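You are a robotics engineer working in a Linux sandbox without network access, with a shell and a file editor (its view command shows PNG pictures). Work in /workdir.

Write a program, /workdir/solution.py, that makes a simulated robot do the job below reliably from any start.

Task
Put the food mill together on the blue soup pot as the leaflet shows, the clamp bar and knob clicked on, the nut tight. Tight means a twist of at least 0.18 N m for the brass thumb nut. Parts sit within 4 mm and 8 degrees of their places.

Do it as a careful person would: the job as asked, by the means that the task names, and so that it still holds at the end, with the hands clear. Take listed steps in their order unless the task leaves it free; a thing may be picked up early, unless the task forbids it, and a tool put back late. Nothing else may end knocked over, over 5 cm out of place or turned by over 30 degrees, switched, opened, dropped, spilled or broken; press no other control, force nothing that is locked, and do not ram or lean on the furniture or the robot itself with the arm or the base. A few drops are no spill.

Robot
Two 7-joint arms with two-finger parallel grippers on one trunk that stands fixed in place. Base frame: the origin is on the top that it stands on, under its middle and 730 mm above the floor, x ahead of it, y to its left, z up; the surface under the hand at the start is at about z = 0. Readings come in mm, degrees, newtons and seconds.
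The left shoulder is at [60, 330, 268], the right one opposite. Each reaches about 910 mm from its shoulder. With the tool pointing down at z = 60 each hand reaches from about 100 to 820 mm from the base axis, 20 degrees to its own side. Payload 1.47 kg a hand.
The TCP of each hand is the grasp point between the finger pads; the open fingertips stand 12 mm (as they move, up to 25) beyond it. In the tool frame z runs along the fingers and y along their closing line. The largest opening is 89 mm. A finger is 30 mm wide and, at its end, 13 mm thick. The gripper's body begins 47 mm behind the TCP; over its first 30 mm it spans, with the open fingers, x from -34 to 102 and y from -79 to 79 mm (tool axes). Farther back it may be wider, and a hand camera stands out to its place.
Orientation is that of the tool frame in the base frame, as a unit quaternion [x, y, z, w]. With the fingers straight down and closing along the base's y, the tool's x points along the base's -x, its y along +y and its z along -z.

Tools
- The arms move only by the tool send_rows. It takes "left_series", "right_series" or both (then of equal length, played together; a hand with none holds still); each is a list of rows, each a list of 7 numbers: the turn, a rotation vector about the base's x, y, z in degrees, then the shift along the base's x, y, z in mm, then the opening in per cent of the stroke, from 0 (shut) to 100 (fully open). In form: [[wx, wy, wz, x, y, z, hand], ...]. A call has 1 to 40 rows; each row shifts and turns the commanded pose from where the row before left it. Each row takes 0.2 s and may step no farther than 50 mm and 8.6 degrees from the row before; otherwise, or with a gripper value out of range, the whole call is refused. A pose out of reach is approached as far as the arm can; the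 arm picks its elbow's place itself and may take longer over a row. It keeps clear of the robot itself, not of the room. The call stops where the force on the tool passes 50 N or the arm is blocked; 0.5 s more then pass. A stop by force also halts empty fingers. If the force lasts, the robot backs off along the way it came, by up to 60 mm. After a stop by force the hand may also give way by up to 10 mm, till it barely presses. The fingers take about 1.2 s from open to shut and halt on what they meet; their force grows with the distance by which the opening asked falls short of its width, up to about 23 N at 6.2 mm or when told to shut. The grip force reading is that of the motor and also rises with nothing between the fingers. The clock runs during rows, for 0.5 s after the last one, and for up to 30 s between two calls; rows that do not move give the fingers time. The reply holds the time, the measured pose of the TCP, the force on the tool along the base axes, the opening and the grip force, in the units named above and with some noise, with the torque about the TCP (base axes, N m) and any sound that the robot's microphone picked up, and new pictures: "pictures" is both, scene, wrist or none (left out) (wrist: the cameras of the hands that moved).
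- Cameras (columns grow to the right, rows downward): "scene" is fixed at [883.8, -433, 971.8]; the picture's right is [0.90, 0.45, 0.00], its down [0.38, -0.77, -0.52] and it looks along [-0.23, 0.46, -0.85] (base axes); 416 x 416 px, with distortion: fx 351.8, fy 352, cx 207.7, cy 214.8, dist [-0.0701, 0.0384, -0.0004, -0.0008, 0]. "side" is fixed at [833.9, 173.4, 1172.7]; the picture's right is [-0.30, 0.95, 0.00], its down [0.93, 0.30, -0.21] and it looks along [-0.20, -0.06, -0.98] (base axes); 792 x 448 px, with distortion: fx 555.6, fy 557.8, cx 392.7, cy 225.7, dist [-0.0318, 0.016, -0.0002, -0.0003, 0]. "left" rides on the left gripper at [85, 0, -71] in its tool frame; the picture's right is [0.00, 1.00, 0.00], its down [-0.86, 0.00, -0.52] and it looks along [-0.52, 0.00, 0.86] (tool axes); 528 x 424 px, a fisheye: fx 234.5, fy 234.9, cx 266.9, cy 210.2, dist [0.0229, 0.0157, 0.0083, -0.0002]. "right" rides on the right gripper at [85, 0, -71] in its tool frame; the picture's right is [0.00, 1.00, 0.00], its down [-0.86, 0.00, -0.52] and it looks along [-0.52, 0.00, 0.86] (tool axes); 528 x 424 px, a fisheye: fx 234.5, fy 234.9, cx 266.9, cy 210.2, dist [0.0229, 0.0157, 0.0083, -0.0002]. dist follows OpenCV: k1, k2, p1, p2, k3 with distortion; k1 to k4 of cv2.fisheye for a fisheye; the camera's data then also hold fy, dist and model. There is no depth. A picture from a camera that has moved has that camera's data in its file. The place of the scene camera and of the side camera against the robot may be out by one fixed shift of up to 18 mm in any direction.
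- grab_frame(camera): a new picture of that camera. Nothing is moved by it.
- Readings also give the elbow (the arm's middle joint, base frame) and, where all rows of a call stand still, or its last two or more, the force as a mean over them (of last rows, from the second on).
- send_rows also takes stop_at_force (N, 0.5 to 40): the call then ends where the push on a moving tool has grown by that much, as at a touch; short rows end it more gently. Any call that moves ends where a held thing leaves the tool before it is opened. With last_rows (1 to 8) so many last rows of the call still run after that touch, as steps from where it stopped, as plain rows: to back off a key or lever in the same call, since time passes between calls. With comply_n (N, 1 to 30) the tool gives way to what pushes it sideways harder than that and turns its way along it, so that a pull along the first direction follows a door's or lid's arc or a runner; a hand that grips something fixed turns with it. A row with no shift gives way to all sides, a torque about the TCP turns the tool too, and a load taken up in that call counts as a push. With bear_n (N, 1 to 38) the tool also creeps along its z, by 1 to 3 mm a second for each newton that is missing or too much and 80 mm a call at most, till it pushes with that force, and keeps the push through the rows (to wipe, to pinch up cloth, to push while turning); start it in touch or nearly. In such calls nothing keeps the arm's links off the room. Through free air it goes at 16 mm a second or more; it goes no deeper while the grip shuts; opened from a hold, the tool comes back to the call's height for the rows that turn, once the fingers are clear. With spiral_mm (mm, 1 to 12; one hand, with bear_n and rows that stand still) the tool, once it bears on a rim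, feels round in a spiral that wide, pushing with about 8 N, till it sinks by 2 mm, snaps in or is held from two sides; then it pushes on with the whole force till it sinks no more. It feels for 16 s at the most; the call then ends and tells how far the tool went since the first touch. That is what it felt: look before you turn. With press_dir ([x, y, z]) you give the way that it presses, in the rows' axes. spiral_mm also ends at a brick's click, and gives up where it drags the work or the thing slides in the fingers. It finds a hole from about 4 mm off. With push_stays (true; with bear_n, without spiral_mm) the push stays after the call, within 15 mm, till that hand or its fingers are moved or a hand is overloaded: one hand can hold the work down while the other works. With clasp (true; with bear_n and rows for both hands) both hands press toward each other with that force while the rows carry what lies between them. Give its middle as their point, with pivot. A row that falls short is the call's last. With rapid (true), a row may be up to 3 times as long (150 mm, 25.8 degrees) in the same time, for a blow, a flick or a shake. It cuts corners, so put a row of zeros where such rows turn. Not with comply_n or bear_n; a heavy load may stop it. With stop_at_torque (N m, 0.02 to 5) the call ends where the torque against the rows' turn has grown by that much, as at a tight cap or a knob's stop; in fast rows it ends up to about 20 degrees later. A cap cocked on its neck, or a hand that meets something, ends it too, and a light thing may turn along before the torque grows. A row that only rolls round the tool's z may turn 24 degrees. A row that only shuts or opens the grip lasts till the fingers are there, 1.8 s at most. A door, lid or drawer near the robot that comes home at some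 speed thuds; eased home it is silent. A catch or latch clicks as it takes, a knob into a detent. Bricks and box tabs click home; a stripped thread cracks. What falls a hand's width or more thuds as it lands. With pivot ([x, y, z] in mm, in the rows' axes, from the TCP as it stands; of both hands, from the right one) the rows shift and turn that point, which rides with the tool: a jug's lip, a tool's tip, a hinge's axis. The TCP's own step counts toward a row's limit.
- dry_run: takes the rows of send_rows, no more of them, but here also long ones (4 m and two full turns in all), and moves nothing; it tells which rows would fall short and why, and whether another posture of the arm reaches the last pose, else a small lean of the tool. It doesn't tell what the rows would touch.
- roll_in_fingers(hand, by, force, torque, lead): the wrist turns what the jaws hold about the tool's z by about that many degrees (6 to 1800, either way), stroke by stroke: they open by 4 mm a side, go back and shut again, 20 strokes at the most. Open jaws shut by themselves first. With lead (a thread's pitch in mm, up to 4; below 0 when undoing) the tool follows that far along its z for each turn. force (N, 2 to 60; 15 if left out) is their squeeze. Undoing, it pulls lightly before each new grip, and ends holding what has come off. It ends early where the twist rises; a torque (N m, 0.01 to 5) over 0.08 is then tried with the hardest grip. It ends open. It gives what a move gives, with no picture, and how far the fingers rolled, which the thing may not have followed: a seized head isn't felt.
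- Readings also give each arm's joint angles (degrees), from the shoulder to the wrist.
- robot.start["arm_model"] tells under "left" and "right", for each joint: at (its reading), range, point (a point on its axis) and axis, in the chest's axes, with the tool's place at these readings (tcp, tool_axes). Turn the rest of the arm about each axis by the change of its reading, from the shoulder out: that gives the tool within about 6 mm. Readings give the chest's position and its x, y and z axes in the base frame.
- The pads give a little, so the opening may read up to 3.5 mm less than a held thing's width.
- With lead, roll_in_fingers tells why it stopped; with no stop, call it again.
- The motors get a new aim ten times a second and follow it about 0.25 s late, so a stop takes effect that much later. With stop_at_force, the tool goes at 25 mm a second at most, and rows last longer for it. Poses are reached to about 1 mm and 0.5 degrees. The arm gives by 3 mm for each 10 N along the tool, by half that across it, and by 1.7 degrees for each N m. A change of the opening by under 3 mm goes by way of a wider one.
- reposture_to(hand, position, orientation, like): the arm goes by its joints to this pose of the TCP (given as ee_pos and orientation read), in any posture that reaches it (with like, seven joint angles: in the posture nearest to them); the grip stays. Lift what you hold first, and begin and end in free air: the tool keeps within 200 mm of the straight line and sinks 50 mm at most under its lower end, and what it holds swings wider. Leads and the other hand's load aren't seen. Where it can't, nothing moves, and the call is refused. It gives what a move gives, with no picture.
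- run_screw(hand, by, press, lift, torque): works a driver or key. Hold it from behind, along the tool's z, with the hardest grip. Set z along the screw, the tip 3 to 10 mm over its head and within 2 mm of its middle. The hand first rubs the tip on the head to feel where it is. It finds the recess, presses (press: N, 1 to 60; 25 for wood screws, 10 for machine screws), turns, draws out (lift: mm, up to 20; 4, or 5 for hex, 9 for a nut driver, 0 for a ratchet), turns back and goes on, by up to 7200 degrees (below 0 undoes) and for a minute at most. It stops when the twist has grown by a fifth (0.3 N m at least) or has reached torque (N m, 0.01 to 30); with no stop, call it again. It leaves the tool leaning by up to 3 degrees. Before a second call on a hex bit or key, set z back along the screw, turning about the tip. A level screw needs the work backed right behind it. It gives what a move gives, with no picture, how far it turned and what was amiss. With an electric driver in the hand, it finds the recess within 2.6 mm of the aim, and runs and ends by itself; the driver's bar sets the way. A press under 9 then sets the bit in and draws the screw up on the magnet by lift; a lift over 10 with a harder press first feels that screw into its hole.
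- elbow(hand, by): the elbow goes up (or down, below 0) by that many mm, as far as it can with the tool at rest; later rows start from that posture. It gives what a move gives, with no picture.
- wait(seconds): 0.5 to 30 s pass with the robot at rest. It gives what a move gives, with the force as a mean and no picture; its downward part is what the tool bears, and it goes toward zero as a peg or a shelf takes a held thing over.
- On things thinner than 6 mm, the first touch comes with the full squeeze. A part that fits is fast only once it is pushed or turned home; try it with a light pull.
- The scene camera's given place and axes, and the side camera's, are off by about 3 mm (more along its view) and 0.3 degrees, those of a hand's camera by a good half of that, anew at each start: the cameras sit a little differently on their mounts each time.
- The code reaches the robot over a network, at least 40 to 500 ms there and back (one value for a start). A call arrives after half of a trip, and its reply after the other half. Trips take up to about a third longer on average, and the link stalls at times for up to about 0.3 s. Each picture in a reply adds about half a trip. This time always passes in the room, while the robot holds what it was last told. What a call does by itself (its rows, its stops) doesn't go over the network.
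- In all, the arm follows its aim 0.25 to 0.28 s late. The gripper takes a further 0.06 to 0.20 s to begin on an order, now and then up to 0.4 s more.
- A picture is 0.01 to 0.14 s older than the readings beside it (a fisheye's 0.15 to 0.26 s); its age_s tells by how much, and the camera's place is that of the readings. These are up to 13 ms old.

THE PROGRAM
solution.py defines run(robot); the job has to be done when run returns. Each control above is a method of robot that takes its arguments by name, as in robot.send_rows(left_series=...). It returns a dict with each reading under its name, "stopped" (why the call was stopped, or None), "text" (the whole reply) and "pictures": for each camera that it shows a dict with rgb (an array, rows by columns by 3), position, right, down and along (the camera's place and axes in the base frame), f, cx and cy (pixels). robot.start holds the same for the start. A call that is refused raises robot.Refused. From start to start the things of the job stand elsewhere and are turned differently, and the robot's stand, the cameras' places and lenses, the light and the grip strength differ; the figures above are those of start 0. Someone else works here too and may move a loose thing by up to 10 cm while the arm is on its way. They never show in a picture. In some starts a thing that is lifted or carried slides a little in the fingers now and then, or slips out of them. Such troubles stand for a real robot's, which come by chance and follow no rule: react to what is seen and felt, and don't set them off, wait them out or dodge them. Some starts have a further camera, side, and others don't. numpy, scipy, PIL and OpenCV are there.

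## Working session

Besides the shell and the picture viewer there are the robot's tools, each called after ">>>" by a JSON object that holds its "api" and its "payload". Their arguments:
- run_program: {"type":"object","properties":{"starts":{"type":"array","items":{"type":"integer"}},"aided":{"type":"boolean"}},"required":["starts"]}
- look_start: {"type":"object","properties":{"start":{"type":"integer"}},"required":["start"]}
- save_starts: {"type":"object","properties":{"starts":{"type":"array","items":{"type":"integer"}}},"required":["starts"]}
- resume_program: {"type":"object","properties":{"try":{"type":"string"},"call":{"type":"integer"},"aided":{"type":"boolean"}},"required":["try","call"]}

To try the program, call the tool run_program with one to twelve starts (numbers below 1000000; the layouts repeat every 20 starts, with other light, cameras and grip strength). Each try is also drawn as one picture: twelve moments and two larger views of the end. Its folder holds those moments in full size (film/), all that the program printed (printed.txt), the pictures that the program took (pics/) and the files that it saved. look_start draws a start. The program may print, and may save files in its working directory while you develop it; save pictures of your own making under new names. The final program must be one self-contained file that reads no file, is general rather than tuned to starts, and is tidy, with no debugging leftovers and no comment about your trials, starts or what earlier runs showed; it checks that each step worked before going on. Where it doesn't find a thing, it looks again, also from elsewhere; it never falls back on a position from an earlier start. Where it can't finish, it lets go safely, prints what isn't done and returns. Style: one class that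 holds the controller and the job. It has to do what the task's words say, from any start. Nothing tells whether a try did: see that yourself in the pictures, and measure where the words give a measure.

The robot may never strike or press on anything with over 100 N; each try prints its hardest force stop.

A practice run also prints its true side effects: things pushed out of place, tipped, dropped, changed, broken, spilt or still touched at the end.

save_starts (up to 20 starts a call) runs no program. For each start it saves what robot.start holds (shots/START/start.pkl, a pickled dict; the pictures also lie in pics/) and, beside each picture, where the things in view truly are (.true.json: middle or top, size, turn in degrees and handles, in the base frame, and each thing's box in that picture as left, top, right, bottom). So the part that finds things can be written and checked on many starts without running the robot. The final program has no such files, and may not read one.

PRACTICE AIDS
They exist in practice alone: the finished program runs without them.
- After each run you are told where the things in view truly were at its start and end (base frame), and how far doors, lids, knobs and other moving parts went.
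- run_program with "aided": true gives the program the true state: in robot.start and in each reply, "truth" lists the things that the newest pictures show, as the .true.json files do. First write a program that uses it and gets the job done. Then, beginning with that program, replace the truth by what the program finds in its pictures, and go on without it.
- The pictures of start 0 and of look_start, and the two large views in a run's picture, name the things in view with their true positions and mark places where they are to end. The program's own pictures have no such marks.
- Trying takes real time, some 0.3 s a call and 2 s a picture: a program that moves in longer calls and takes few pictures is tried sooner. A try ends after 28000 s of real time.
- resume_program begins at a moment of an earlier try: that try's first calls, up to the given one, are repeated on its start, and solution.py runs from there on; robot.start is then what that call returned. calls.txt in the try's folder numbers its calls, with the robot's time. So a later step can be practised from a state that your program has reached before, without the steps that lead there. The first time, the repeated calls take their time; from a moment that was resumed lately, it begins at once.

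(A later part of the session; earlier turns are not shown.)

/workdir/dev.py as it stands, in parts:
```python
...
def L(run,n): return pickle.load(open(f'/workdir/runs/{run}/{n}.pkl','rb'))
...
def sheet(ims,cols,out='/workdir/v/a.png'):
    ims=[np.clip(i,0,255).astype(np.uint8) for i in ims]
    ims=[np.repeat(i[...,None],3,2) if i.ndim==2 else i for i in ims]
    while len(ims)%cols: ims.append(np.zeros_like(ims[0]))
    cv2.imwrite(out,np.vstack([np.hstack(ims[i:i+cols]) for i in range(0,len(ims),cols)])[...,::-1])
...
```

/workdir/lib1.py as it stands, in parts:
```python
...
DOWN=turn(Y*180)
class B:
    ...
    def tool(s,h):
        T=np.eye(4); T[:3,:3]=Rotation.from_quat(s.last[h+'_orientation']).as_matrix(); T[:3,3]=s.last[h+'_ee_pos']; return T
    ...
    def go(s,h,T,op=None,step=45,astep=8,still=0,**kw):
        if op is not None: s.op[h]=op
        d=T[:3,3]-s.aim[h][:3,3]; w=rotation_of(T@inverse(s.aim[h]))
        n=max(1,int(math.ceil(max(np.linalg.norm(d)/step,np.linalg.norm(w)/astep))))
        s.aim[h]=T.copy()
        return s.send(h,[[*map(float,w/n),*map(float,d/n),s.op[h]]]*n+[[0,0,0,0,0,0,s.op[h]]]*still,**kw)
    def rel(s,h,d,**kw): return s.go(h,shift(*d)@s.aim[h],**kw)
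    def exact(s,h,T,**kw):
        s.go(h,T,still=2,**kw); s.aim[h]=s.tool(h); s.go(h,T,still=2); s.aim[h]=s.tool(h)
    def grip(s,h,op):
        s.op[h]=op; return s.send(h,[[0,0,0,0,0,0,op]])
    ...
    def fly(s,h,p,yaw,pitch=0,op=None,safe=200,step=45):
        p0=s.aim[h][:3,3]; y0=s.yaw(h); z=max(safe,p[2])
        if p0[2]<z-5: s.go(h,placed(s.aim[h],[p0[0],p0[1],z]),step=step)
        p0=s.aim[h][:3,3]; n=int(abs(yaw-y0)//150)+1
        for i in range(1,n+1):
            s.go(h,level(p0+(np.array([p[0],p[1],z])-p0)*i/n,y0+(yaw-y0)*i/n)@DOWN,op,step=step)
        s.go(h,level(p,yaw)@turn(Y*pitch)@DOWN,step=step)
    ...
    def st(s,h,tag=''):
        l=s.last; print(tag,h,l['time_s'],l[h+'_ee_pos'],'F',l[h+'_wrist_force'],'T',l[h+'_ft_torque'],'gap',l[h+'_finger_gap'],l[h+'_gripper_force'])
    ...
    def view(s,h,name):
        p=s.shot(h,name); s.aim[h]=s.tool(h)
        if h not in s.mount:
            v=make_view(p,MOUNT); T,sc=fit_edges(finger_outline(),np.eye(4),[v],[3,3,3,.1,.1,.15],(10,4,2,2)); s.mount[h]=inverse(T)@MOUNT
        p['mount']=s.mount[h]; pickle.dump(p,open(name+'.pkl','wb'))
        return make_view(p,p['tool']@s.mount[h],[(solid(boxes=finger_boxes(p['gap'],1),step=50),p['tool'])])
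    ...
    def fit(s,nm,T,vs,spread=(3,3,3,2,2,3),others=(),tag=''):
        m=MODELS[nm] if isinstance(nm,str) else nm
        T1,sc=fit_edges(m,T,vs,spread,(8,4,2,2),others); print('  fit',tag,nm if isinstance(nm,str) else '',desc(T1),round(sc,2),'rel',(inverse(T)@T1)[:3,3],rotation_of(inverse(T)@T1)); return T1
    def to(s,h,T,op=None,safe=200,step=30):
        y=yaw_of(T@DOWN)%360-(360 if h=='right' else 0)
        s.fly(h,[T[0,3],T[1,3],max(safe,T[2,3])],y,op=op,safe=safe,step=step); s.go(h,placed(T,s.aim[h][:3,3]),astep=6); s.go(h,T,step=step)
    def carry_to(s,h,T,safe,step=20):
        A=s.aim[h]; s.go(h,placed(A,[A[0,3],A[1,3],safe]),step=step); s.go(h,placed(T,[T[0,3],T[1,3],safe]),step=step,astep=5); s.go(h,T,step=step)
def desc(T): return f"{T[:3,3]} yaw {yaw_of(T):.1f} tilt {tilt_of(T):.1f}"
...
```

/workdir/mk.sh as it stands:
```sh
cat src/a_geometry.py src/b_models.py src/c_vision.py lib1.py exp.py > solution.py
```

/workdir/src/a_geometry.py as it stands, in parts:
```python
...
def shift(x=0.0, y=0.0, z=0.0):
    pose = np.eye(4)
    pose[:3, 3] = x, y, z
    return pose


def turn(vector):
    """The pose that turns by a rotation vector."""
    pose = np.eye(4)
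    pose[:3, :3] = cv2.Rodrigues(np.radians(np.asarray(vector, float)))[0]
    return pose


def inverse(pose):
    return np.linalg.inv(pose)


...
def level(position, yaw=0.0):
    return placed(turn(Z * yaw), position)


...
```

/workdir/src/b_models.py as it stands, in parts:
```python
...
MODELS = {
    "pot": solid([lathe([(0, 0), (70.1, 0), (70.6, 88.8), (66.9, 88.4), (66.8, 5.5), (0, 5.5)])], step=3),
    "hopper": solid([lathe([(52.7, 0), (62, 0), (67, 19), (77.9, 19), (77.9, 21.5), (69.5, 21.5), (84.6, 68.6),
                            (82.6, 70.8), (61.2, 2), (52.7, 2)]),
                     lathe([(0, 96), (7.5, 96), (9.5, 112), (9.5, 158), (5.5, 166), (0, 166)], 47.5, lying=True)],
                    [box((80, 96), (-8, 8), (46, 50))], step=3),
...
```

```bash
cd /workdir && ls runs/006_start8 runs/006_start8/film start0/pics; cat shots/8/pics/*side.true.json | head -120; cat sheet.py cam.py
```

```text
runs/006_start8:
calls.txt
d0.pkl
d1.pkl
d2.pkl
film
film.png
h0.pkl
h1.pkl
h2.pkl
h3.pkl
l0.pkl
p0.pkl
p1.pkl
p2.pkl
pics
printed.txt
r0.pkl
solution.py

runs/006_start8/film:
00_0s.png
01_12s.png
02_25s.png
03_37s.png
04_49s.png
05_60s.png
06_66s.png
07_78s.png
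08_89s.png
09_102s.png
10_115s.png
11_128s.png

start0/pics:
000_left.json
000_left.png
000_right.json
000_right.png
000_scene.json
000_scene.png
000_side.json
000_side.png
{"time_s": 0.0, "things": [{"name": "enamel soup pot", "centre": [456.0, 93.0, 45.0], "size": [142.0, 142.0, 90.0], "yaw": -172.0, "tilt": 0, "foot_top_z": [0.0, 90.0], "box": [397, 263, 450, 318]}, {"name": "mill hopper", "centre": [473.0, -284.0, 44.0], "size": [251.0, 170.0, 70.0], "yaw": -89.0, "tilt": 0, "foot_top_z": [9.0, 79.0], "handles": [[474.0, -373.0, 57.0]], "box": [499, 200, 583, 263]}, {"name": "sieve disc", "centre": [439.0, 267.0, 22.0], "size": [118.0, 118.0, 26.0], "yaw": 8.0, "tilt": 0, "foot_top_z": [9.0, 35.0], "handles": [[439.0, 267.0, 25.0]], "box": [348, 299, 389, 341]}, {"name": "mill paddle", "centre": [536.0, 484.0, 65.0], "size": [108.0, 108.0, 113.0], "yaw": 82.0, "tilt": 0, "foot_top_z": [9.0, 122.0], "handles": [[536.0, 484.0, 74.0]], "box": [266, 304, 304, 342]}, {"name": "coil spring", "centre": [695.0, -179.0, 15.0], "size": [20.0, 19.0, 30.0], "yaw": -27.0, "tilt": 0, "foot_top_z": [0.0, 30.0], "box": [466, 168, 475, 176]}, {"name": "crank arm", "centre": [688.0, 383.0, 15.0], "size": [83.0, 22.0, 30.0], "yaw": 89.0, "tilt": 0, "foot_top_z": [0.0, 30.0], "box": [283, 249, 311, 267]}, {"name": "clamp bar", "centre": [700.0, 167.0, 16.0], "size": [181.0, 27.0, 31.0], "yaw": 101.0, "tilt": 0, "foot_top_z": [0.0, 31.0], "box": [334, 201, 389, 244]}, {"name": "brass thumb nut", "centre": [599.0, -360.0, 17.0], "size": [28.0, 27.0, 16.0], "yaw": -142.0, "tilt": 0, "foot_top_z": [9.0, 25.0], "box": [535, 170, 547, 180]}, {"name": "crank knob", "centre": [629.0, 55.0, 19.0], "size": [27.0, 26.0, 38.0], "yaw": -110.0, "tilt": 0, "foot_top_z": [0.0, 38.0], "box": [403, 223,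 412, 232]}, {"name": "leaflet", "centre": [245.0, 148.0, 133.0], "size": [420.0, 193.0, 265.0], "yaw": 89.0, "tilt": 0, "foot_top_z": [0.0, 265.0], "box": [355, 301, 547, 450]}, {"name": "beech board", "centre": [520.0, 340.0, 15.0], "size": [300.0, 280.0, 29.0], "yaw": 90.0, "tilt": 0, "foot_top_z": [0.0, 29.0], "box": [268, 240, 401, 371]}, {"name": "beech board", "centre": [517.0, -273.0, 5.0], "size": [300.0, 280.0, 9.0], "yaw": 91.0, "tilt": 0, "foot_top_z": [0.0, 9.0], "box": [458, 149, 591, 279]}]}from cam import *
import pickle,sys
def L(run,n): return pickle.load(open(f'runs/{run}/{n}.pkl','rb'))
def sheet(ims,cols,out='v/a.png'):
    ims=list(ims)
    while len(ims)%cols: ims.append(np.zeros_like(ims[0]))
    cv2.imwrite(out,np.vstack([np.hstack(ims[i:i+cols]) for i in range(0,len(ims),cols)])[...,::-1])
def grid(pic,o,ex,ey,xr,yr,s=8,step=10):
    ex=np.asarray(ex,float);ey=np.asarray(ey,float)
    im=warp(pic,np.asarray(o)+ex*xr[0]+ey*yr[1],ex/s,-ey/s,int((xr[1]-xr[0])*s),int((yr[1]-yr[0])*s)).copy()
    ov=im.copy()
    for x in range(int(np.ceil(xr[0]/step))*step,int(xr[1])+1,step):
        u=int(round((x-xr[0])*s)); cv2.line(ov,(u,0),(u,im.shape[0]),(0,255,255),1); cv2.putText(im,str(x),(u+2,12),0,0.4,(0,255,0),1);cv2.putText(ov,str(x),(u+2,12),0,0.4,(0,255,0),1)
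    for y in range(int(np.ceil(yr[0]/step))*step,int(yr[1])+1,step):
        v=int(round((yr[1]-y)*s)); cv2.line(ov,(0,v),(im.shape[1],v),(0,255,255),1); cv2.putText(im,str(y),(2,v-2),0,0.4,(0,255,0),1);cv2.putText(ov,str(y),(2,v-2),0,0.4,(0,255,0),1)
    return cv2.addWeighted(im,0.7,ov,0.3,0)
def side(pic,c,xr,yr,s=8,step=10):
    d=np.asarray(c,float)-pic['position']; d[2]=0; d/=np.linalg.norm(d)
    return grid(pic,c,np.cross(d,[0,0,1]),[0,0,1],xr,yr,s,step)
import numpy as np, cv2
def project(pic,P):
    P=np.asarray(P,float); d=P-np.asarray(pic['position'])
    x=d@np.asarray(pic['right']); y=d@np.asarray(pic['down']); z=d@np.asarray(pic['along'])
    k=pic['dist']
    if pic['model']=='fisheye':
        r=np.hypot(x,y)+1e-9; t=np.arctan2(r,z); t2=t*t
        td=t*(1+t2*(k[0]+t2*(k[1]+t2*(k[2]+t2*k[3]))))
        u=x/r*td; v=y/r*td
    else:
        a=x/z;b=y/z;r2=a*a+b*b; g=1+r2*(k[0]+r2*(k[1]+r2*k[4]))
        u=a*g+2*k[2]*a*b+k[3]*(r2+2*a*a); v=b*g+k[2]*(r2+2*b*b)+2*k[3]*a*b
    return np.stack([u*pic['f']+pic['cx'],v*pic['fy']+pic['cy']],-1)
def rays(pic,uv):
    uv=np.asarray(uv,float); sh=uv.shape[:-1]
    K=np.array([[pic['f'],0,pic['cx']],[0,pic['fy'],pic['cy']],[0,0,1]])
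    q=uv.reshape(-1,1,2)
    if pic['model']=='fisheye':
        u=(q[:,0,0]-pic['cx'])/pic['f']; v=(q[:,0,1]-pic['cy'])/pic['fy']; td=np.hypot(u,v)+1e-12; t=td.copy(); k=pic['dist']
        for _ in range(8):
            t2=t*t; t=t-(t*(1+t2*(k[0]+t2*(k[1]+t2*(k[2]+t2*k[3]))))-td)/(1+t2*(3*k[0]+t2*(5*k[1]+t2*(7*k[2]+t2*9*k[3]))))
        c=np.stack([u/td*np.sin(t),v/td*np.sin(t),np.cos(t)],-1)
    else:
        n=cv2.undistortPoints(q,K,np.asarray(pic['dist'],float))[:,0]; c=np.c_[n,np.ones(len(n))]; c/=np.linalg.norm(c,axis=1,keepdims=True)
    return (c@np.array([pic['right'],pic['down'],pic['along']])).reshape(*sh,3)
def onplane(pic,uv,z):
    d=rays(pic,uv); p=np.asarray(pic['position']); return p+d*((z-p[2])/d[...,2])[...,None]
def warp(pic,o,ex,ey,w,h,interp=cv2.INTER_CUBIC):
    j,i=np.meshgrid(np.arange(w),np.arange(h))
    P=np.asarray(o,float)+j[...,None]*np.asarray(ex,float)+i[...,None]*np.asarray(ey,float)
    uv=project(pic,P).astype(np.float32)
    return cv2.remap(pic['rgb'],uv[...,0],uv[...,1],interp)
def view(pic,target,half,n=600):
    """pinhole re-view centred on target, +-half mm there"""
    p=np.asarray(pic['position']); a=np.asarray(target,float)-p; a/=np.linalg.norm(a)
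    r=np.cross(a,[0,0,1.]) 
    if np.linalg.norm(r)<0.15: r=np.asarray(pic['right'])-a*(a@pic['right'])
    r/=np.linalg.norm(r); d=np.cross(a,r); s=2*half/n
    return warp(pic,np.asarray(target)-r*half-d*half,r*s,d*s,n,n)
```

View /workdir/start0/pics/000_scene.png

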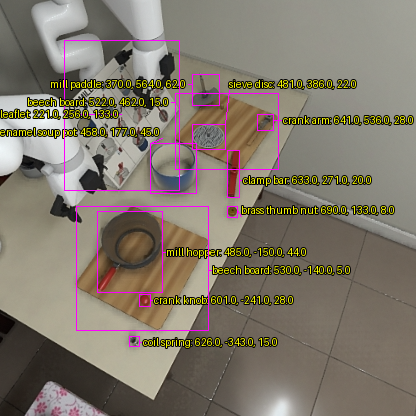

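```bash
cd /workdir && cp exp.py exp1.py && cat > exp.py <<'EOF'
def run(robot):
    b=B(robot); R,Lf='right','left'
    H=level([456.3,95.6,70.5],-90); Pa=level([456.2,95.4,75.5],180)
    S=level([695,-179,0]); Ba=level([700,167,0],101); C=level([687.5,352.5,0],89)
    b.view(Lf,'l0'); b.view(R,'r0')
    # spring
    G=shift(z=42)@turn(Z*-170)@DOWN
    b.to(R,S@G@shift(z=-50)); v=b.view(R,'s0'); S=b.fit('spring',S,[v],(3,3,.3,.1,.1,.01))
    b.go(R,S@G@shift(z=-30),op=45); b.exact(R,S@G,step=10); b.st(R,'before'); b.grip(R,0); b.st(R,'shut')
    goal=level(Pa[:3,3]+[0,0,31],60)
    b.carry_to(R,shift(z=95)@goal@G,280); v=b.view(R,'s1'); b.st(R,'over'); Sh=b.fit('spring',b.tool(R)@inverse(G),[v],(1,1,2,2,2,.01)); G1=inverse(Sh)@b.tool(R)
    Pa=b.fit('paddle',Pa,[v],(2,2,1,1,1,3),others=[(MODELS['hopper'],H)])
    b.exact(R,shift(z=88)@goal@G1,step=10); b.st(R,'88'); b.rel(R,[0,0,-100],step=4,stop_at_force=3); b.st(R,'down'); print(desc(b.tool(R)@inverse(G1)))
    b.view(R,'s2')
    b.grip(R,40); b.rel(R,[0,0,90],step=20); b.grip(R,100); v=b.view(R,'s3'); Pa=b.fit('paddle',Pa,[v],others=[(MODELS['hopper'],H)]); b.fit('spring',goal,[v],others=[(MODELS['hopper'],H)])
    b.fly(R,[350,-480,330],-90,safe=280)
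    # bar
    G=shift(z=36)@turn(Z*0)@DOWN
    b.to(Lf,Ba@G@shift(z=-60)); v=b.view(Lf,'b0'); Ba=b.fit('bar',Ba,[v],(3,3,.3,.1,.1,2))
    b.go(Lf,Ba@G@shift(z=-30),op=55); b.exact(Lf,Ba@G,step=10); b.st(Lf,'before'); b.grip(Lf,0); b.st(Lf,'shut')
    goal=level([Pa[0,3],Pa[1,3],130.5],90)
    b.carry_to(Lf,shift(z=70)@goal@G,260); v=b.view(Lf,'b1'); b.st(Lf,'over'); Bh=b.fit('bar',b.tool(Lf)@inverse(G),[v],(1,1,2,2,2,2)); G1=inverse(Bh)@b.tool(Lf)
    Pa=b.fit('paddle',Pa,[v],(2,2,1,1,1,3),others=[(MODELS['hopper'],H),(MODELS['bar'],Bh)])
    b.exact(Lf,shift(z=55)@goal@G1,step=10); b.st(Lf,'55'); b.rel(Lf,[0,0,-70],step=4,stop_at_force=3); b.st(Lf,'down'); print(desc(b.tool(Lf)@inverse(G1)))
    b.view(Lf,'b2')
    for i in range(14):
        b.rel(Lf,[0,0,-1.5],still=2); b.st(Lf,'press')
        if b.last['left_wrist_force'][2]>30: break
    b.view(Lf,'b3')
    b.rel(Lf,[0,0,6],still=2); b.st(Lf,'ease')
    b.grip(Lf,60); b.rel(Lf,[0,0,80],step=20); b.grip(Lf,100); v=b.view(Lf,'b4'); Ba=b.fit('bar',goal,[v]); Pa=b.fit('paddle',Pa,[v],others=[(MODELS['hopper'],H),(MODELS['bar'],Ba)]);  H=b.fit('hopper',H,[v],others=[(MODELS['bar'],Ba)])
    b.fly(Lf,[400,480,330],90,safe=280)
EOF
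sh mk.sh
```

```text
(no output)
```

>>> {"api": "resume_program", "payload": {"try": "006_start8", "call": 67, "aided": true}}

```text
start 8: the program ran to its end; ended at 246 s after 63 calls; force stops 0; side effects: none; picture: runs/007_start8/film.png
truly, at the start (base frame, mm): enamel soup pot middle [456.0, 93.0, 45.0], turned -172.0 degrees; mill hopper middle [473.0, -284.0, 44.0], turned -89.0 degrees; sieve disc middle [439.0, 267.0, 22.0], turned 8.0 degrees; mill paddle middle [536.0, 484.0, 65.0], turned 82.0 degrees; coil spring middle [695.0, -179.0, 15.0], turned -27.0 degrees; crank arm middle [688.0, 383.0, 15.0], turned 89.0 degrees; clamp bar middle [700.0, 167.0, 16.0], turned 101.0 degrees; brass thumb nut middle [599.0, -360.0, 17.0], turned -142.0 degrees; crank knob middle [629.0, 55.0, 19.0], turned -110.0 degrees; leaflet middle [245.0, 148.0, 133.0], turned 89.0 degrees; beech board middle [520.0, 340.0, 15.0], turned 90.0 degrees; beech board middle [517.0, -273.0, 5.0], turned 91.0 degrees
truly, at the end (base frame, mm): enamel soup pot middle [456.0, 93.0, 45.0], turned -172.0 degrees; mill hopper middle [457.0, 54.0, 105.0], turned -90.0 degrees; sieve disc middle [458.0, 95.0, 87.0], turned 10.0 degrees; mill paddle middle [458.0, 94.0, 133.0], turned -180.0 degrees; coil spring middle [458.0, 94.0, 124.0], turned 34.0 degrees; crank arm middle [688.0, 383.0, 15.0], turned 89.0 degrees; clamp bar middle [457.0, 94.0, 147.0], turned 90.0 degrees; brass thumb nut middle [599.0, -360.0, 17.0], turned -142.0 degrees; crank knob middle [629.0, 55.0, 19.0], turned -110.0 degrees; beech board middle [520.0, 340.0, 15.0], turned 90.0 degrees; pepper shaker middle [550.0, -700.0, 44.0], turned 70.0 degrees; beech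 board middle [517.0, -273.0, 5.0], turned 91.0 degrees; leaflet middle [245.0, 148.0, 133.0], turned 89.0 degrees
 60.0 tilt 1.3 0.45 rel [ 0.12 -0.16  0.74] [ 1.1  -0.64  0.  ]
  fit  bar [699.79 166.65  -0.09] yaw 100.7 tilt 0.0 0.88 rel [-0.31  0.28 -0.09] [ 0.   -0.01 -0.29]
before left 195.3 [699.2, 167.1, 36.1] F [-0.2, -1.0, -0.1] T [0.02, -0.01, 0.03] gap 48.3 0.0
shut left 196.9 [699.1, 167.2, 36.1] F [-0.5, -0.4, 0.7] T [-0.04, -0.01, -0.04] gap 26.3 27.8
over left 206.0 [458.2, 95.0, 237.0] F [0.0, -0.3, 0.7] T [0.01, 0.0, 0.01] gap 26.3 27.9
  fit  bar [458.46  94.7  198.9 ] yaw 90.0 tilt 0.6 0.82 rel [-0.3  -0.15 -2.1 ] [-0.35  0.23 -0.01]
  fit  paddle [456.45  95.74  76.43] yaw -179.6 tilt 0.2 0.76 rel [-0.02  0.11  0.12] [-0.2   0.04  0.11]
55 left 209.2 [456.5, 95.9, 224.3] F [-0.5, 0.6, -1.4] T [-0.02, 0.02, 0.0] gap 26.3 27.8
   ! heard: snap
   ! stopped in row 16 (left hand): the force on the tool changed by as much as was asked; the commanded pose now lies on the row's line, as far along as the tool got
down left 213.2 [455.9, 95.3, 168.6] F [0.5, -0.1, -2.3] T [-0.04, -0.09, -0.03] gap 26.3 27.5
[455.99  95.16 130.5 ] yaw 89.6 tilt 0.3
press left 216.0 [456.2, 95.1, 168.6] F [-0.1, 0.1, 2.4] T [-0.16, -0.15, -0.02] gap 26.3 27.4
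press left 217.4 [456.2, 95.1, 168.6] F [-0.5, -1.2, 3.6] T [-0.08, -0.06, 0.03] gap 26.3 28.2
press left 218.8 [456.2, 95.1, 168.6] F [-0.7, 1.2, 8.4] T [-0.05, -0.08, -0.04] gap 26.3 27.7
press left 220.2 [456.5, 94.7, 168.6] F [-4.8, 3.3, 11.2] T [-0.04, -0.05, -0.02] gap 26.3 28.6
press left 221.6 [456.6, 94.7, 168.5] F [-4.8, 2.3, 15.5] T [0.05, 0.0, -0.03] gap 26.3 28.3
press left 223.0 [456.6, 94.7, 168.5] F [-6.1, 3.8, 17.2] T [0.06, 0.01, -0.01] gap 26.3 28.1
press left 224.4 [456.9, 94.4, 168.5] F [-6.6, 5.3, 20.8] T [0.12, 0.05, -0.04] gap 26.3 28.2
press left 225.8 [457.8, 94.1, 168.5] F [-6.6, 4.2, 22.0] T [0.1, 0.11, -0.03] gap 26.3 27.6
press left 227.2 [457.8, 94.0, 168.5] F [-6.1, 4.6, 24.0] T [0.16, 0.14, -0.04] gap 26.3 27.9
press left 228.6 [457.9, 94.0, 168.5] F [-9.6, 6.1, 28.8] T [0.13, 0.19, 0.0] gap 26.3 27.4
press left 230.0 [458.0, 93.9, 168.3] F [-8.5, 7.4, 30.6] T [0.15, 0.22, -0.03] gap 26.3 28.0
ease left 232.8 [458.0, 93.9, 168.3] F [-2.2, -0.1, 16.6] T [0.05, 0.09, 0.03] gap 26.3 28.1
  fit  bar [457.55  94.   130.86] yaw 89.5 tilt 0.2 0.83 rel [-1.86 -1.12  0.36] [-0.13 -0.09 -0.5 ]
  fit  paddle [457.91  94.18  76.8 ] yaw -179.7 tilt 0.2 0.75 rel [-1.45  1.57  0.38] [ 0.05  0.16 -0.06]
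  fit  hopper [456.1   95.56  68.95] yaw -89.3 tilt 1.4 0.46 rel [ 0.04 -0.2  -1.55] [1.14 0.81 0.65]
```

```bash
cd /workdir && head -30 runs/007_start8/printed.txt; tail -3 runs/007_start8/calls.txt; cat > t5.py <<'EOF'
from dev import *
ims=[L('007_start8',n)['rgb'] for n in ['s1','s2','s3','b1','b2','b4']]
sheet(ims,3)
EOF
python3 t5.py
```

```text
  fit  spring [ 695.43 -179.67   -0.  ] yaw 0.0 tilt 0.0 0.48 rel [ 0.43 -0.67 -0.  ] [ 0. -0.  0.]
before right 144.4 [694.9, -179.9, 42.1] F [0.0, -0.5, 0.1] T [0.02, -0.01, 0.01] gap 40.3 0.2
shut right 146.2 [694.9, -179.9, 41.9] F [0.0, -0.4, -0.4] T [0.04, 0.0, 0.04] gap 19.6 27.6
over right 156.4 [455.6, 94.4, 244.3] F [0.1, 0.1, -0.8] T [0.04, -0.01, 0.01] gap 19.6 27.5
  fit  spring [455.02  95.28 201.74] yaw 60.1 tilt 2.4 0.58 rel [ 0.51  1.02 -0.56] [2.41 0.41 0.02]
  fit  paddle [456.3   95.81  75.43] yaw -179.4 tilt 0.1 0.59 rel [-0.1  -0.41 -0.07] [ 0.12 -0.07  0.58]
88 right 159.4 [456.1, 95.6, 237.5] F [-0.2, -0.3, 0.8] T [-0.02, 0.0, 0.02] gap 19.6 28.0
   ! stopped in row 23 (right hand): the force on the tool changed by as much as was asked; the commanded pose now lies on the row's line, as far along as the tool got
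down right 164.9 [455.7, 95.9, 151.4] F [-0.4, -0.2, 0.8] T [0.04, 0.01, 0.02] gap 19.6 28.0
[456.86  96.23 108.84] yaw 60.0 tilt 0.1
  fit  paddle [456.43  95.85  76.31] yaw -179.7 tilt 0.1 0.59 rel [-0.13 -0.04  0.88] [-0.1  -0.04 -0.32]
  fit  spring [456.39  95.43 107.24] yaw 60.0 tilt 1.3 0.45 rel [ 0.12 -0.16  0.74] [ 1.1  -0.64  0.  ]
  fit  bar [699.79 166.65  -0.09] yaw 100.7 tilt 0.0 0.88 rel [-0.31  0.28 -0.09] [ 0.   -0.01 -0.29]
before left 195.3 [699.2, 167.1, 36.1] F [-0.2, -1.0, -0.1] T [0.02, -0.01, 0.03] gap 48.3 0.0
shut left 196.9 [699.1, 167.2, 36.1] F [-0.5, -0.4, 0.7] T [-0.04, -0.01, -0.04] gap 26.3 27.8
over left 206.0 [458.2, 95.0, 237.0] F [0.0, -0.3, 0.7] T [0.01, 0.0, 0.01] gap 26.3 27.9
  fit  bar [458.46  94.7  198.9 ] yaw 90.0 tilt 0.6 0.82 rel [-0.3  -0.15 -2.1 ] [-0.35  0.23 -0.01]
  fit  paddle [456.45  95.74  76.43] yaw -179.6 tilt 0.2 0.76 rel [-0.02  0.11  0.12] [-0.2   0.04  0.11]
55 left 209.2 [456.5, 95.9, 224.3] F [-0.5, 0.6, -1.4] T [-0.02, 0.02, 0.0] gap 26.3 27.8
   ! heard: snap
   ! stopped in row 16 (left hand): the force on the tool changed by as much as was asked; the commanded pose now lies on the row's line, as far along as the tool got
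down left 213.2 [455.9, 95.3, 168.6] F [0.5, -0.1, -2.3] T [-0.04, -0.09, -0.03] gap 26.3 27.5
[455.99  95.16 130.5 ] yaw 89.6 tilt 0.3
press left 216.0 [456.2, 95.1, 168.6] F [-0.1, 0.1, 2.4] T [-0.16, -0.15, -0.02] gap 26.3 27.4
press left 217.4 [456.2, 95.1, 168.6] F [-0.5, -1.2, 3.6] T [-0.08, -0.06, 0.03] gap 26.3 28.2
press left 218.8 [456.2, 95.1, 168.6] F [-0.7, 1.2, 8.4] T [-0.05, -0.08, -0.04] gap 26.3 27.7
press left 220.2 [456.5, 94.7, 168.6] F [-4.8, 3.3, 11.2] T [-0.04, -0.05, -0.02] gap 26.3 28.6
press left 221.6 [456.6, 94.7, 168.5] F [-4.8, 2.3, 15.5] T [0.05, 0.0, -0.03] gap 26.3 28.3
press left 223.0 [456.6, 94.7, 168.5] F [-6.1, 3.8, 17.2] T [0.06, 0.01, -0.01] gap 26.3 28.1
press left 224.4 [456.9, 94.4, 168.5] F [-6.6, 5.3, 20.8] T [0.12, 0.05, -0.04] gap 26.3 28.2
128 240.8 s send_rows
129 244.2 s send_rows
130 245.9 s send_rows
```

View /workdir/v/a.png

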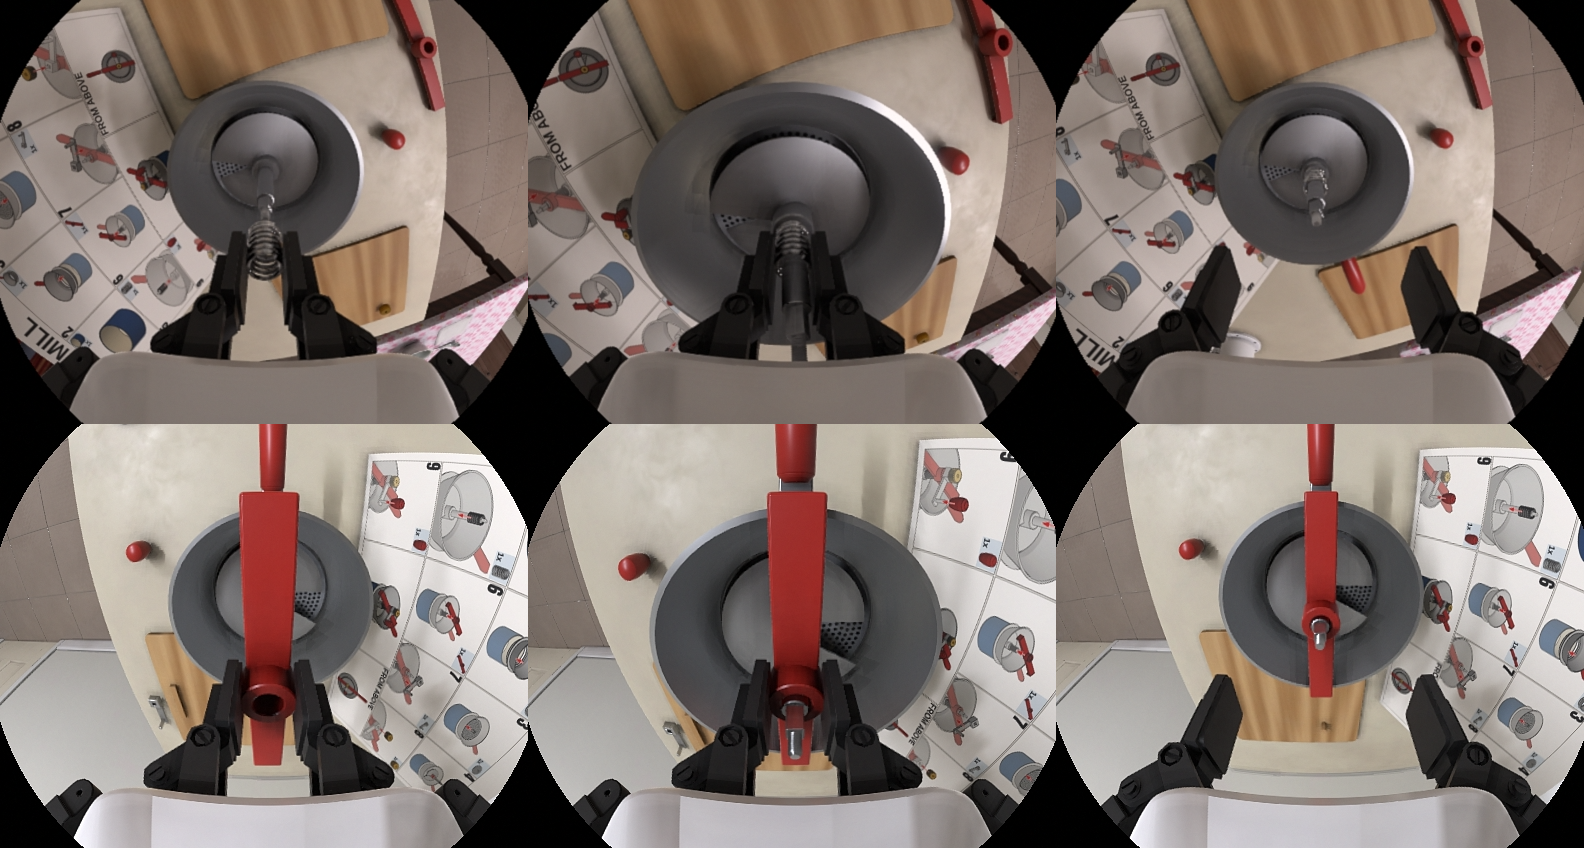

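```bash
cd /workdir && cp exp.py exp2.py && cat > exp.py <<'EOF'
def run(robot):
    b=B(robot); R,Lf='right','left'
    H=level([457.5,94.3,70.5],-90); Pa=level([457.8,94.2,76.5],180); Ba=level([457.6,94.1,130.6],90)
    C=level([687.5,352.5,0],89); N=level([599,-360,9])
    b.view(Lf,'l0'); b.view(R,'r0')
    oth=[(MODELS['hopper'],H),(MODELS['bar'],Ba)]
    G=shift(z=27.5)@turn(Z*0)@DOWN
    b.to(Lf,C@G@shift(z=-60)); v=b.view(Lf,'c0'); C=b.fit('crank',C,[v],(3,3,.3,.1,.1,2))
    b.go(Lf,C@G@shift(z=-30),op=50); b.exact(Lf,C@G,step=10); b.st(Lf,'before'); b.grip(Lf,0); b.st(Lf,'shut')
    goal=level([Pa[0,3],Pa[1,3],164.5],180)
    b.carry_to(Lf,shift(z=35)@goal@G,260); v=b.view(Lf,'c1'); b.st(Lf,'over'); Ch=b.fit('crank',b.tool(Lf)@inverse(G),[v],(1,1,2,2,2,2)); G1=inverse(Ch)@b.tool(Lf)
    Pa=b.fit('paddle',Pa,[v],(2,2,1,1,1,3),others=oth+[(MODELS['crank'],Ch)])
    b.exact(Lf,shift(z=28)@goal@G1,step=10); b.st(Lf,'28'); b.rel(Lf,[0,0,-36],step=3,stop_at_force=3); b.st(Lf,'down'); print(desc(b.tool(Lf)@inverse(G1)))
    b.view(Lf,'c2')
    b.grip(Lf,60); b.rel(Lf,[0,0,60],step=20); b.grip(Lf,100); v=b.view(Lf,'c3'); C=b.fit('crank',goal,[v]); Ba=b.fit('bar',Ba,[v],others=[(MODELS['crank'],C)])
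    b.fly(Lf,[400,480,330],90,safe=280)
    G=shift(z=28.5)@turn(Z*-170)@DOWN
    b.to(R,N@G@shift(z=-60)); v=b.view(R,'n0'); N=b.fit('nut',N,[v],(3,3,.3,.1,.1,.01))
    b.go(R,N@G@shift(z=-30),op=55); b.exact(R,N@G,step=10); b.st(R,'before'); b.grip(R,0); b.st(R,'shut')
    goal=level([C[0,3],C[1,3],178.3],60)
    b.carry_to(R,shift(z=25)@goal@G,280); v=b.view(R,'n1'); b.st(R,'over'); Nh=b.fit('nut',b.tool(R)@inverse(G),[v],(1,1,2,2,2,.01)); G1=inverse(Nh)@b.tool(R)
    b.exact(R,shift(z=14)@goal@G1,step=10); b.st(R,'14'); b.rel(R,[0,0,-20],step=2,stop_at_force=3); b.st(R,'down'); print(desc(b.tool(R)@inverse(G1)))
    b.view(R,'n2')
    for i in range(3):
        b.last=robot.roll_in_fingers(hand=R,by=720,force=15,torque=0.25,lead=1.0); print(b.last['text']); b.aim[R]=b.tool(R); b.op[R]=b.last['right_finger_gap']/.89
        v=b.view(R,'n3%d'%i); b.fit('nut',goal,[v],(1,1,6,2,2,.01)); b.fit('crank',C,[v],(1,1,1,2,2,20))
EOF
sh mk.sh
```

```text
(no output)
```

>>> {"api": "resume_program", "payload": {"try": "007_start8", "call": 130, "aided": true}}

```text
start 8: the program ran to its end; ended at 462 s after 49 calls; force stops 0; side effects: none; picture: runs/008_start8/film.png
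truly, at the start (base frame, mm): enamel soup pot middle [456.0, 93.0, 45.0], turned -172.0 degrees; mill hopper middle [473.0, -284.0, 44.0], turned -89.0 degrees; sieve disc middle [439.0, 267.0, 22.0], turned 8.0 degrees; mill paddle middle [536.0, 484.0, 65.0], turned 82.0 degrees; coil spring middle [695.0, -179.0, 15.0], turned -27.0 degrees; crank arm middle [688.0, 383.0, 15.0], turned 89.0 degrees; clamp bar middle [700.0, 167.0, 16.0], turned 101.0 degrees; brass thumb nut middle [599.0, -360.0, 17.0], turned -142.0 degrees; crank knob middle [629.0, 55.0, 19.0], turned -110.0 degrees; leaflet middle [245.0, 148.0, 133.0], turned 89.0 degrees; beech board middle [520.0, 340.0, 15.0], turned 90.0 degrees; beech board middle [517.0, -273.0, 5.0], turned 91.0 degrees
truly, at the end (base frame, mm): enamel soup pot middle [456.0, 93.0, 45.0], turned -172.0 degrees; mill hopper middle [456.0, 55.0, 105.0], turned -90.0 degrees; sieve disc middle [455.0, 95.0, 87.0], turned 10.0 degrees; mill paddle middle [456.0, 95.0, 133.0], turned -133.0 degrees; coil spring middle [325.0, -151.0, 10.0], turned 165.0 degrees; crank arm middle [434.0, 72.0, 178.0], turned -133.0 degrees; clamp bar middle [456.0, 95.0, 147.0], turned 90.0 degrees; brass thumb nut middle [456.0, 95.0, 192.0], turned -68.0 degrees; crank knob middle [629.0, 55.0, 19.0], turned -110.0 degrees; leaflet middle [245.0, 148.0, 133.0], turned 89.0 degrees; beech board middle [530.0, 339.0, 15.0], turned 91.0 degrees; beech board middle [517.0, -273.0, 5.0], turned 91.0 degrees
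force: 0.0
right_joint angles: [56.8, 23.2, -12.3, 89.0, 5.4, 69.1, 146.8]
right_elbow: [155.5, -201.8, 518.1]
chest position: [0.2, 0.1, 268.0]
chest axes: [[1.0, 0.0, 0.0], [0.0, 1.0, 0.0], [0.0, 0.0, 1.0]]
fingers rolled: 720.0
strokes: 5
  fit  nut [458.66  95.42 179.81] yaw 60.0 tilt 0.6 0.21 rel [0.17 0.24 1.51] [ 0.09 -0.61  0.  ]
  fit  crank [459.18  92.48 164.4 ] yaw 177.4 tilt 0.8 0.14 rel [-0.32  2.69 -0.38] [ 0.55 -0.18 -3.94]
time_s: 408.8
left_ee_pos: [400.6, 476.3, 327.8]
left_orientation: [0.707, -0.707, 0.0, 0.001]
left_wrist_force: [-0.5, 0.5, -0.1]
left_mean force: [-0.17, 0.17, 0.22]
left_ft_torque: [0.01, -0.02, -0.03]
left_finger_gap: 88.5
left_gripper_force: 0.1
left_joint angles: [125.0, 23.7, -154.4, 121.2, 10.3, 80.7, -123.1]
left_elbow: [37.9, 255.5, 555.3]
right_ee_pos: [457.5, 95.6, 214.6]
right_orientation: [-0.619, 0.785, 0.007, -0.003]
right_wrist_force: [-0.6, 0.3, 0.0]
right_mean force: [0.07, 0.05, 0.11]
right_ft_torque: [0.0, -0.02, 0.0]
right_finger_gap: 40.8
right_gripper_force: 0.0
right_joint angles: [50.4, 22.6, -4.6, 89.5, 2.8, 68.2, 148.6]
right_elbow: [165.5, -208.2, 515.7]
chest position: [0.2, 0.1, 268.0]
chest axes: [[1.0, 0.0, 0.0], [0.0, 1.0, 0.0], [0.0, 0.0, 1.0]]
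fingers rolled: 720.0
strokes: 5
  fit  nut [456.17  95.68 183.72] yaw 60.0 tilt 0.5 0.68 rel [-0.85  2.53  5.42] [-0.46 -0.24  0.  ]
  fit  crank [458.59  95.8  165.03] yaw -177.4 tilt 1.7 0.1 rel [ 0.17 -0.65  0.21] [-0.    0.5   1.27]
time_s: 460.9
left_ee_pos: [400.6, 476.3, 327.8]
left_orientation: [0.707, -0.707, 0.0, 0.001]
left_wrist_force: [-0.3, -0.2, -0.9]
left_mean force: [0.09, 0.13, -0.04]
left_ft_torque: [0.0, 0.01, -0.01]
left_finger_gap: 88.5
left_gripper_force: 0.1
left_joint angles: [124.8, 23.8, -154.3, 121.2, 10.3, 80.7, -123.2]
left_elbow: [37.9, 255.5, 555.3]
right_ee_pos: [456.9, 94.2, 214.3]
right_orientation: [-0.617, 0.787, 0.006, 0.0]
right_wrist_force: [-0.2, 0.2, 0.1]
right_mean force: [0.01, 0.21, -0.02]
right_ft_torque: [-0.01, 0.01, 0.02]
right_finger_gap: 40.8
right_gripper_force: 0.1
right_joint angles: [48.4, 22.0, -2.1, 90.4, 1.6, 67.5, 149.6]
right_elbow: [167.1, -213.2, 518.8]
chest position: [0.2, 0.1, 268.0]
chest axes: [[1.0, 0.0, 0.0], [0.0, 1.0, 0.0], [0.0, 0.0, 1.0]]
fingers rolled: 720.0
strokes: 5
  fit  nut [455.84  95.45 183.33] yaw 60.0 tilt 0.6 0.69 rel [-1.22  2.69  5.03] [-0.57  0.06  0.  ]
  fit  crank [460.56  95.77 165.14] yaw -178.1 tilt 1.6 0.12 rel [-1.8  -0.57  0.29] [-0.18  0.16  0.54]
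```

```bash
cd /workdir && grep -v '^left_\|^right_\|^chest' runs/008_start8/printed.txt; ls runs/008_start8; sed -n '60,180p' runs/008_start8/calls.txt | tr '\n' ';'; cat > t5.py <<'EOF'
from dev import *
ims=[L('008_start8',n)['rgb'] for n in ['c1','c2','c3','n1','n2','n32']]
sheet(ims,3)
EOF
python3 t5.py
```

```text
  fit  crank [688.4 352.2   0. ] yaw 89.2 tilt 0.0 0.6 rel [-0.29 -0.91  0.  ] [-0.   -0.01  0.17]
before left 254.2 [689.8, 352.7, 32.3] F [-2.1, 1.6, 14.9] T [0.03, 0.51, -0.05] gap 45.4 3.3
shut left 255.8 [690.4, 351.3, 34.2] F [-3.2, 0.0, 18.3] T [0.01, 0.43, 0.03] gap 22.0 27.7
over left 265.9 [457.5, 93.7, 216.9] F [0.1, 0.1, -1.4] T [0.04, -0.03, 0.01] gap 22.0 27.5
  fit  crank [458.4   93.62 184.93] yaw -179.9 tilt 1.5 0.38 rel [-0.9   0.14 -4.47] [1.28 0.94 0.17]
  fit  paddle [457.64  95.04  76.59] yaw 179.8 tilt 0.6 0.63 rel [ 0.16 -0.84  0.09] [ 0.18 -0.56 -0.15]
28 left 268.9 [456.6, 92.7, 225.0] F [-0.5, 0.0, -0.3] T [0.0, -0.02, 0.03] gap 22.0 28.4
   ! stopped in row 2 (left hand): the force on the tool changed by as much as was asked; the commanded pose now lies on the row's line, as far along as the tool got
down left 270.2 [456.8, 93.4, 223.9] F [0.4, 0.2, -0.7] T [0.03, -0.05, 0.02] gap 22.0 27.8
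[457.12  93.9  191.92] yaw -179.9 tilt 0.2
  fit  crank [458.79  95.15 164.81] yaw -178.6 tilt 1.3 0.32 rel [-0.99 -0.95  0.31] [-0.94  0.95  1.37]
  fit  bar [457.05  94.64 131.03] yaw 89.6 tilt 2.3 0.66 rel [0.54 0.55 0.43] [ 2.34 -0.01 -0.42]
  fit  nut [ 598.97 -360.35    8.98] yaw 0.0 tilt 0.0 0.76 rel [-0.03 -0.35 -0.02] [-0. -0.  0.]
before right 295.6 [599.3, -359.6, 37.5] F [0.2, -0.1, 0.6] T [-0.01, 0.0, 0.01] gap 48.6 0.0
shut right 297.2 [599.2, -359.6, 37.9] F [0.0, 0.6, 1.0] T [0.01, 0.02, 0.0] gap 27.6 27.8
over right 308.8 [457.1, 95.3, 234.4] F [0.0, -0.5, -0.4] T [0.01, -0.04, 0.0] gap 26.8 27.5
  fit  nut [456.9   94.62 204.9 ] yaw 59.6 tilt 0.3 0.78 rel [-0.72 -0.09 -1.  ] [-0.16 -0.06 -0.  ]
14 right 312.0 [459.4, 96.3, 222.5] F [0.9, -0.4, -0.7] T [-0.02, 0.0, -0.01] gap 26.8 28.2
   ! stopped in row 7 (right hand): the force on the tool changed by as much as was asked; the commanded pose now lies on the row's line, as far along as the tool got
down right 314.1 [458.8, 95.9, 214.5] F [-0.6, 0.2, 0.6] T [-0.07, 0.03, -0.02] gap 26.8 28.2
[458.55  95.4  184.99] yaw 59.8 tilt 0.4
time_s: 356.9
fingers rolled: 720.0
strokes: 5
  fit  nut [458.66  95.42 179.81] yaw 60.0 tilt 0.6 0.21 rel [0.17 0.24 1.51] [ 0.09 -0.61  0.  ]
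  fit  crank [459.18  92.48 164.4 ] yaw 177.4 tilt 0.8 0.14 rel [-0.32  2.69 -0.38] [ 0.55 -0.18 -3.94]
time_s: 408.8
fingers rolled: 720.0
strokes: 5
  fit  nut [456.17  95.68 183.72] yaw 60.0 tilt 0.5 0.68 rel [-0.85  2.53  5.42] [-0.46 -0.24  0.  ]
  fit  crank [458.59  95.8  165.03] yaw -177.4 tilt 1.7 0.1 rel [ 0.17 -0.65  0.21] [-0.    0.5   1.27]
time_s: 460.9
fingers rolled: 720.0
strokes: 5
  fit  nut [455.84  95.45 183.33] yaw 60.0 tilt 0.6 0.69 rel [-1.22  2.69  5.03] [-0.57  0.06  0.  ]
  fit  crank [460.56  95.77 165.14] yaw -178.1 tilt 1.6 0.12 rel [-1.8  -0.57  0.29] [-0.18  0.16  0.54]
c0.pkl
c1.pkl
c2.pkl
c3.pkl
calls.txt
film
film.png
l0.pkl
n0.pkl
n1.pkl
n2.pkl
n30.pkl
n31.pkl
n32.pkl
pics
printed.txt
r0.pkl
solution.py
60 113.7 s send_rows;61 115.2 s send_rows;62 116.8 s send_rows;63 118.4 s send_rows;64 119.6 s send_rows;65 121.2 s send_rows;66 125.2 s send_rows;67 126.2 s send_rows;68 127.4 s send_rows;69 128.8 s send_rows;70 132.8 s send_rows;71 133.8 s send_rows;72 134.8 s send_rows;73 136.4 s send_rows;74 137.5 s send_rows;75 139.2 s send_rows;76 141.2 s send_rows;77 142.6 s send_rows;78 144.4 s send_rows;79 147.6 s send_rows;80 150.5 s send_rows;81 151.5 s send_rows;82 152.7 s send_rows;83 154.3 s send_rows;84 155.7 s send_rows;85 161.5 s send_rows;86 162.6 s send_rows;87 164.3 s send_rows;88 166.1 s send_rows;89 167.9 s send_rows;90 169.1 s send_rows;91 170.7 s send_rows;92 174.1 s send_rows;93 175.1 s send_rows;94 179.1 s send_rows;95 180.0 s send_rows;96 181.0 s send_rows;97 182.6 s send_rows;98 183.8 s send_rows;99 185.4 s send_rows;100 187.4 s send_rows;101 188.8 s send_rows;102 190.3 s send_rows;103 193.5 s send_rows;104 196.9 s send_rows;105 198.1 s send_rows;106 199.4 s send_rows;107 200.9 s send_rows;108 202.3 s send_rows;109 206.2 s send_rows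;110 207.3 s send_rows;111 208.9 s send_rows;112 210.3 s send_rows;113 211.6 s send_rows;114 213.0 s send_rows;115 214.4 s send_rows;116 215.8 s send_rows;117 217.2 s send_rows;118 218.6 s send_rows;119 220.0 s send_rows;120 221.4 s send_rows;121 222.8 s send_rows;122 223.8 s send_rows;123 225.4 s send_rows;124 227.6 s send_rows;125 229.2 s send_rows;126 230.8 s send_rows;127 232.0 s send_rows;128 233.6 s send_rows;129 236.2 s send_rows;130 237.0 s send_rows;131 238.2 s send_rows;132 239.6 s send_rows;133 243.0 s send_rows;134 244.0 s send_rows;135 245.0 s send_rows;136 247.3 s send_rows;137 249.3 s send_rows;138 251.0 s send_rows;139 252.8 s send_rows;140 254.2 s send_rows;141 255.8 s send_rows;142 259.0 s send_rows;143 263.6 s send_rows;144 264.8 s send_rows;145 265.9 s send_rows;146 267.6 s send_rows;147 268.9 s send_rows;148 270.2 s send_rows;149 271.4 s send_rows;150 273.1 s send_rows;151 274.5 s send_rows;152 276.1 s send_rows;153 277.3 s send_rows;154 278.7 s send_rows;155 281.9 s send_rows;156 282.9 s send_rows;157 285.9 s send_rows;158 286.9 s send_rows;159 287.9 s send_rows;160 289.5 s send_rows;161 290.7 s send_rows;162 292.4 s send_rows;163 294.2 s send_rows;164 295.6 s send_rows;165 297.2 s send_rows;166 300.6 s send_rows;167 306.2 s send_rows;168 307.6 s send_rows;169 308.8 s send_rows;170 310.6 s send_rows;171 312.0 s send_rows;172 314.1 s send_rows;173 315.3 s send_rows;174 356.9 s roll_in_fingers;175 358.1 s send_rows;176 408.8 s roll_in_fingers;177 410.0 s send_rows;178 460.9 s roll_in_fingers;179 462.0 s send_rows;
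```

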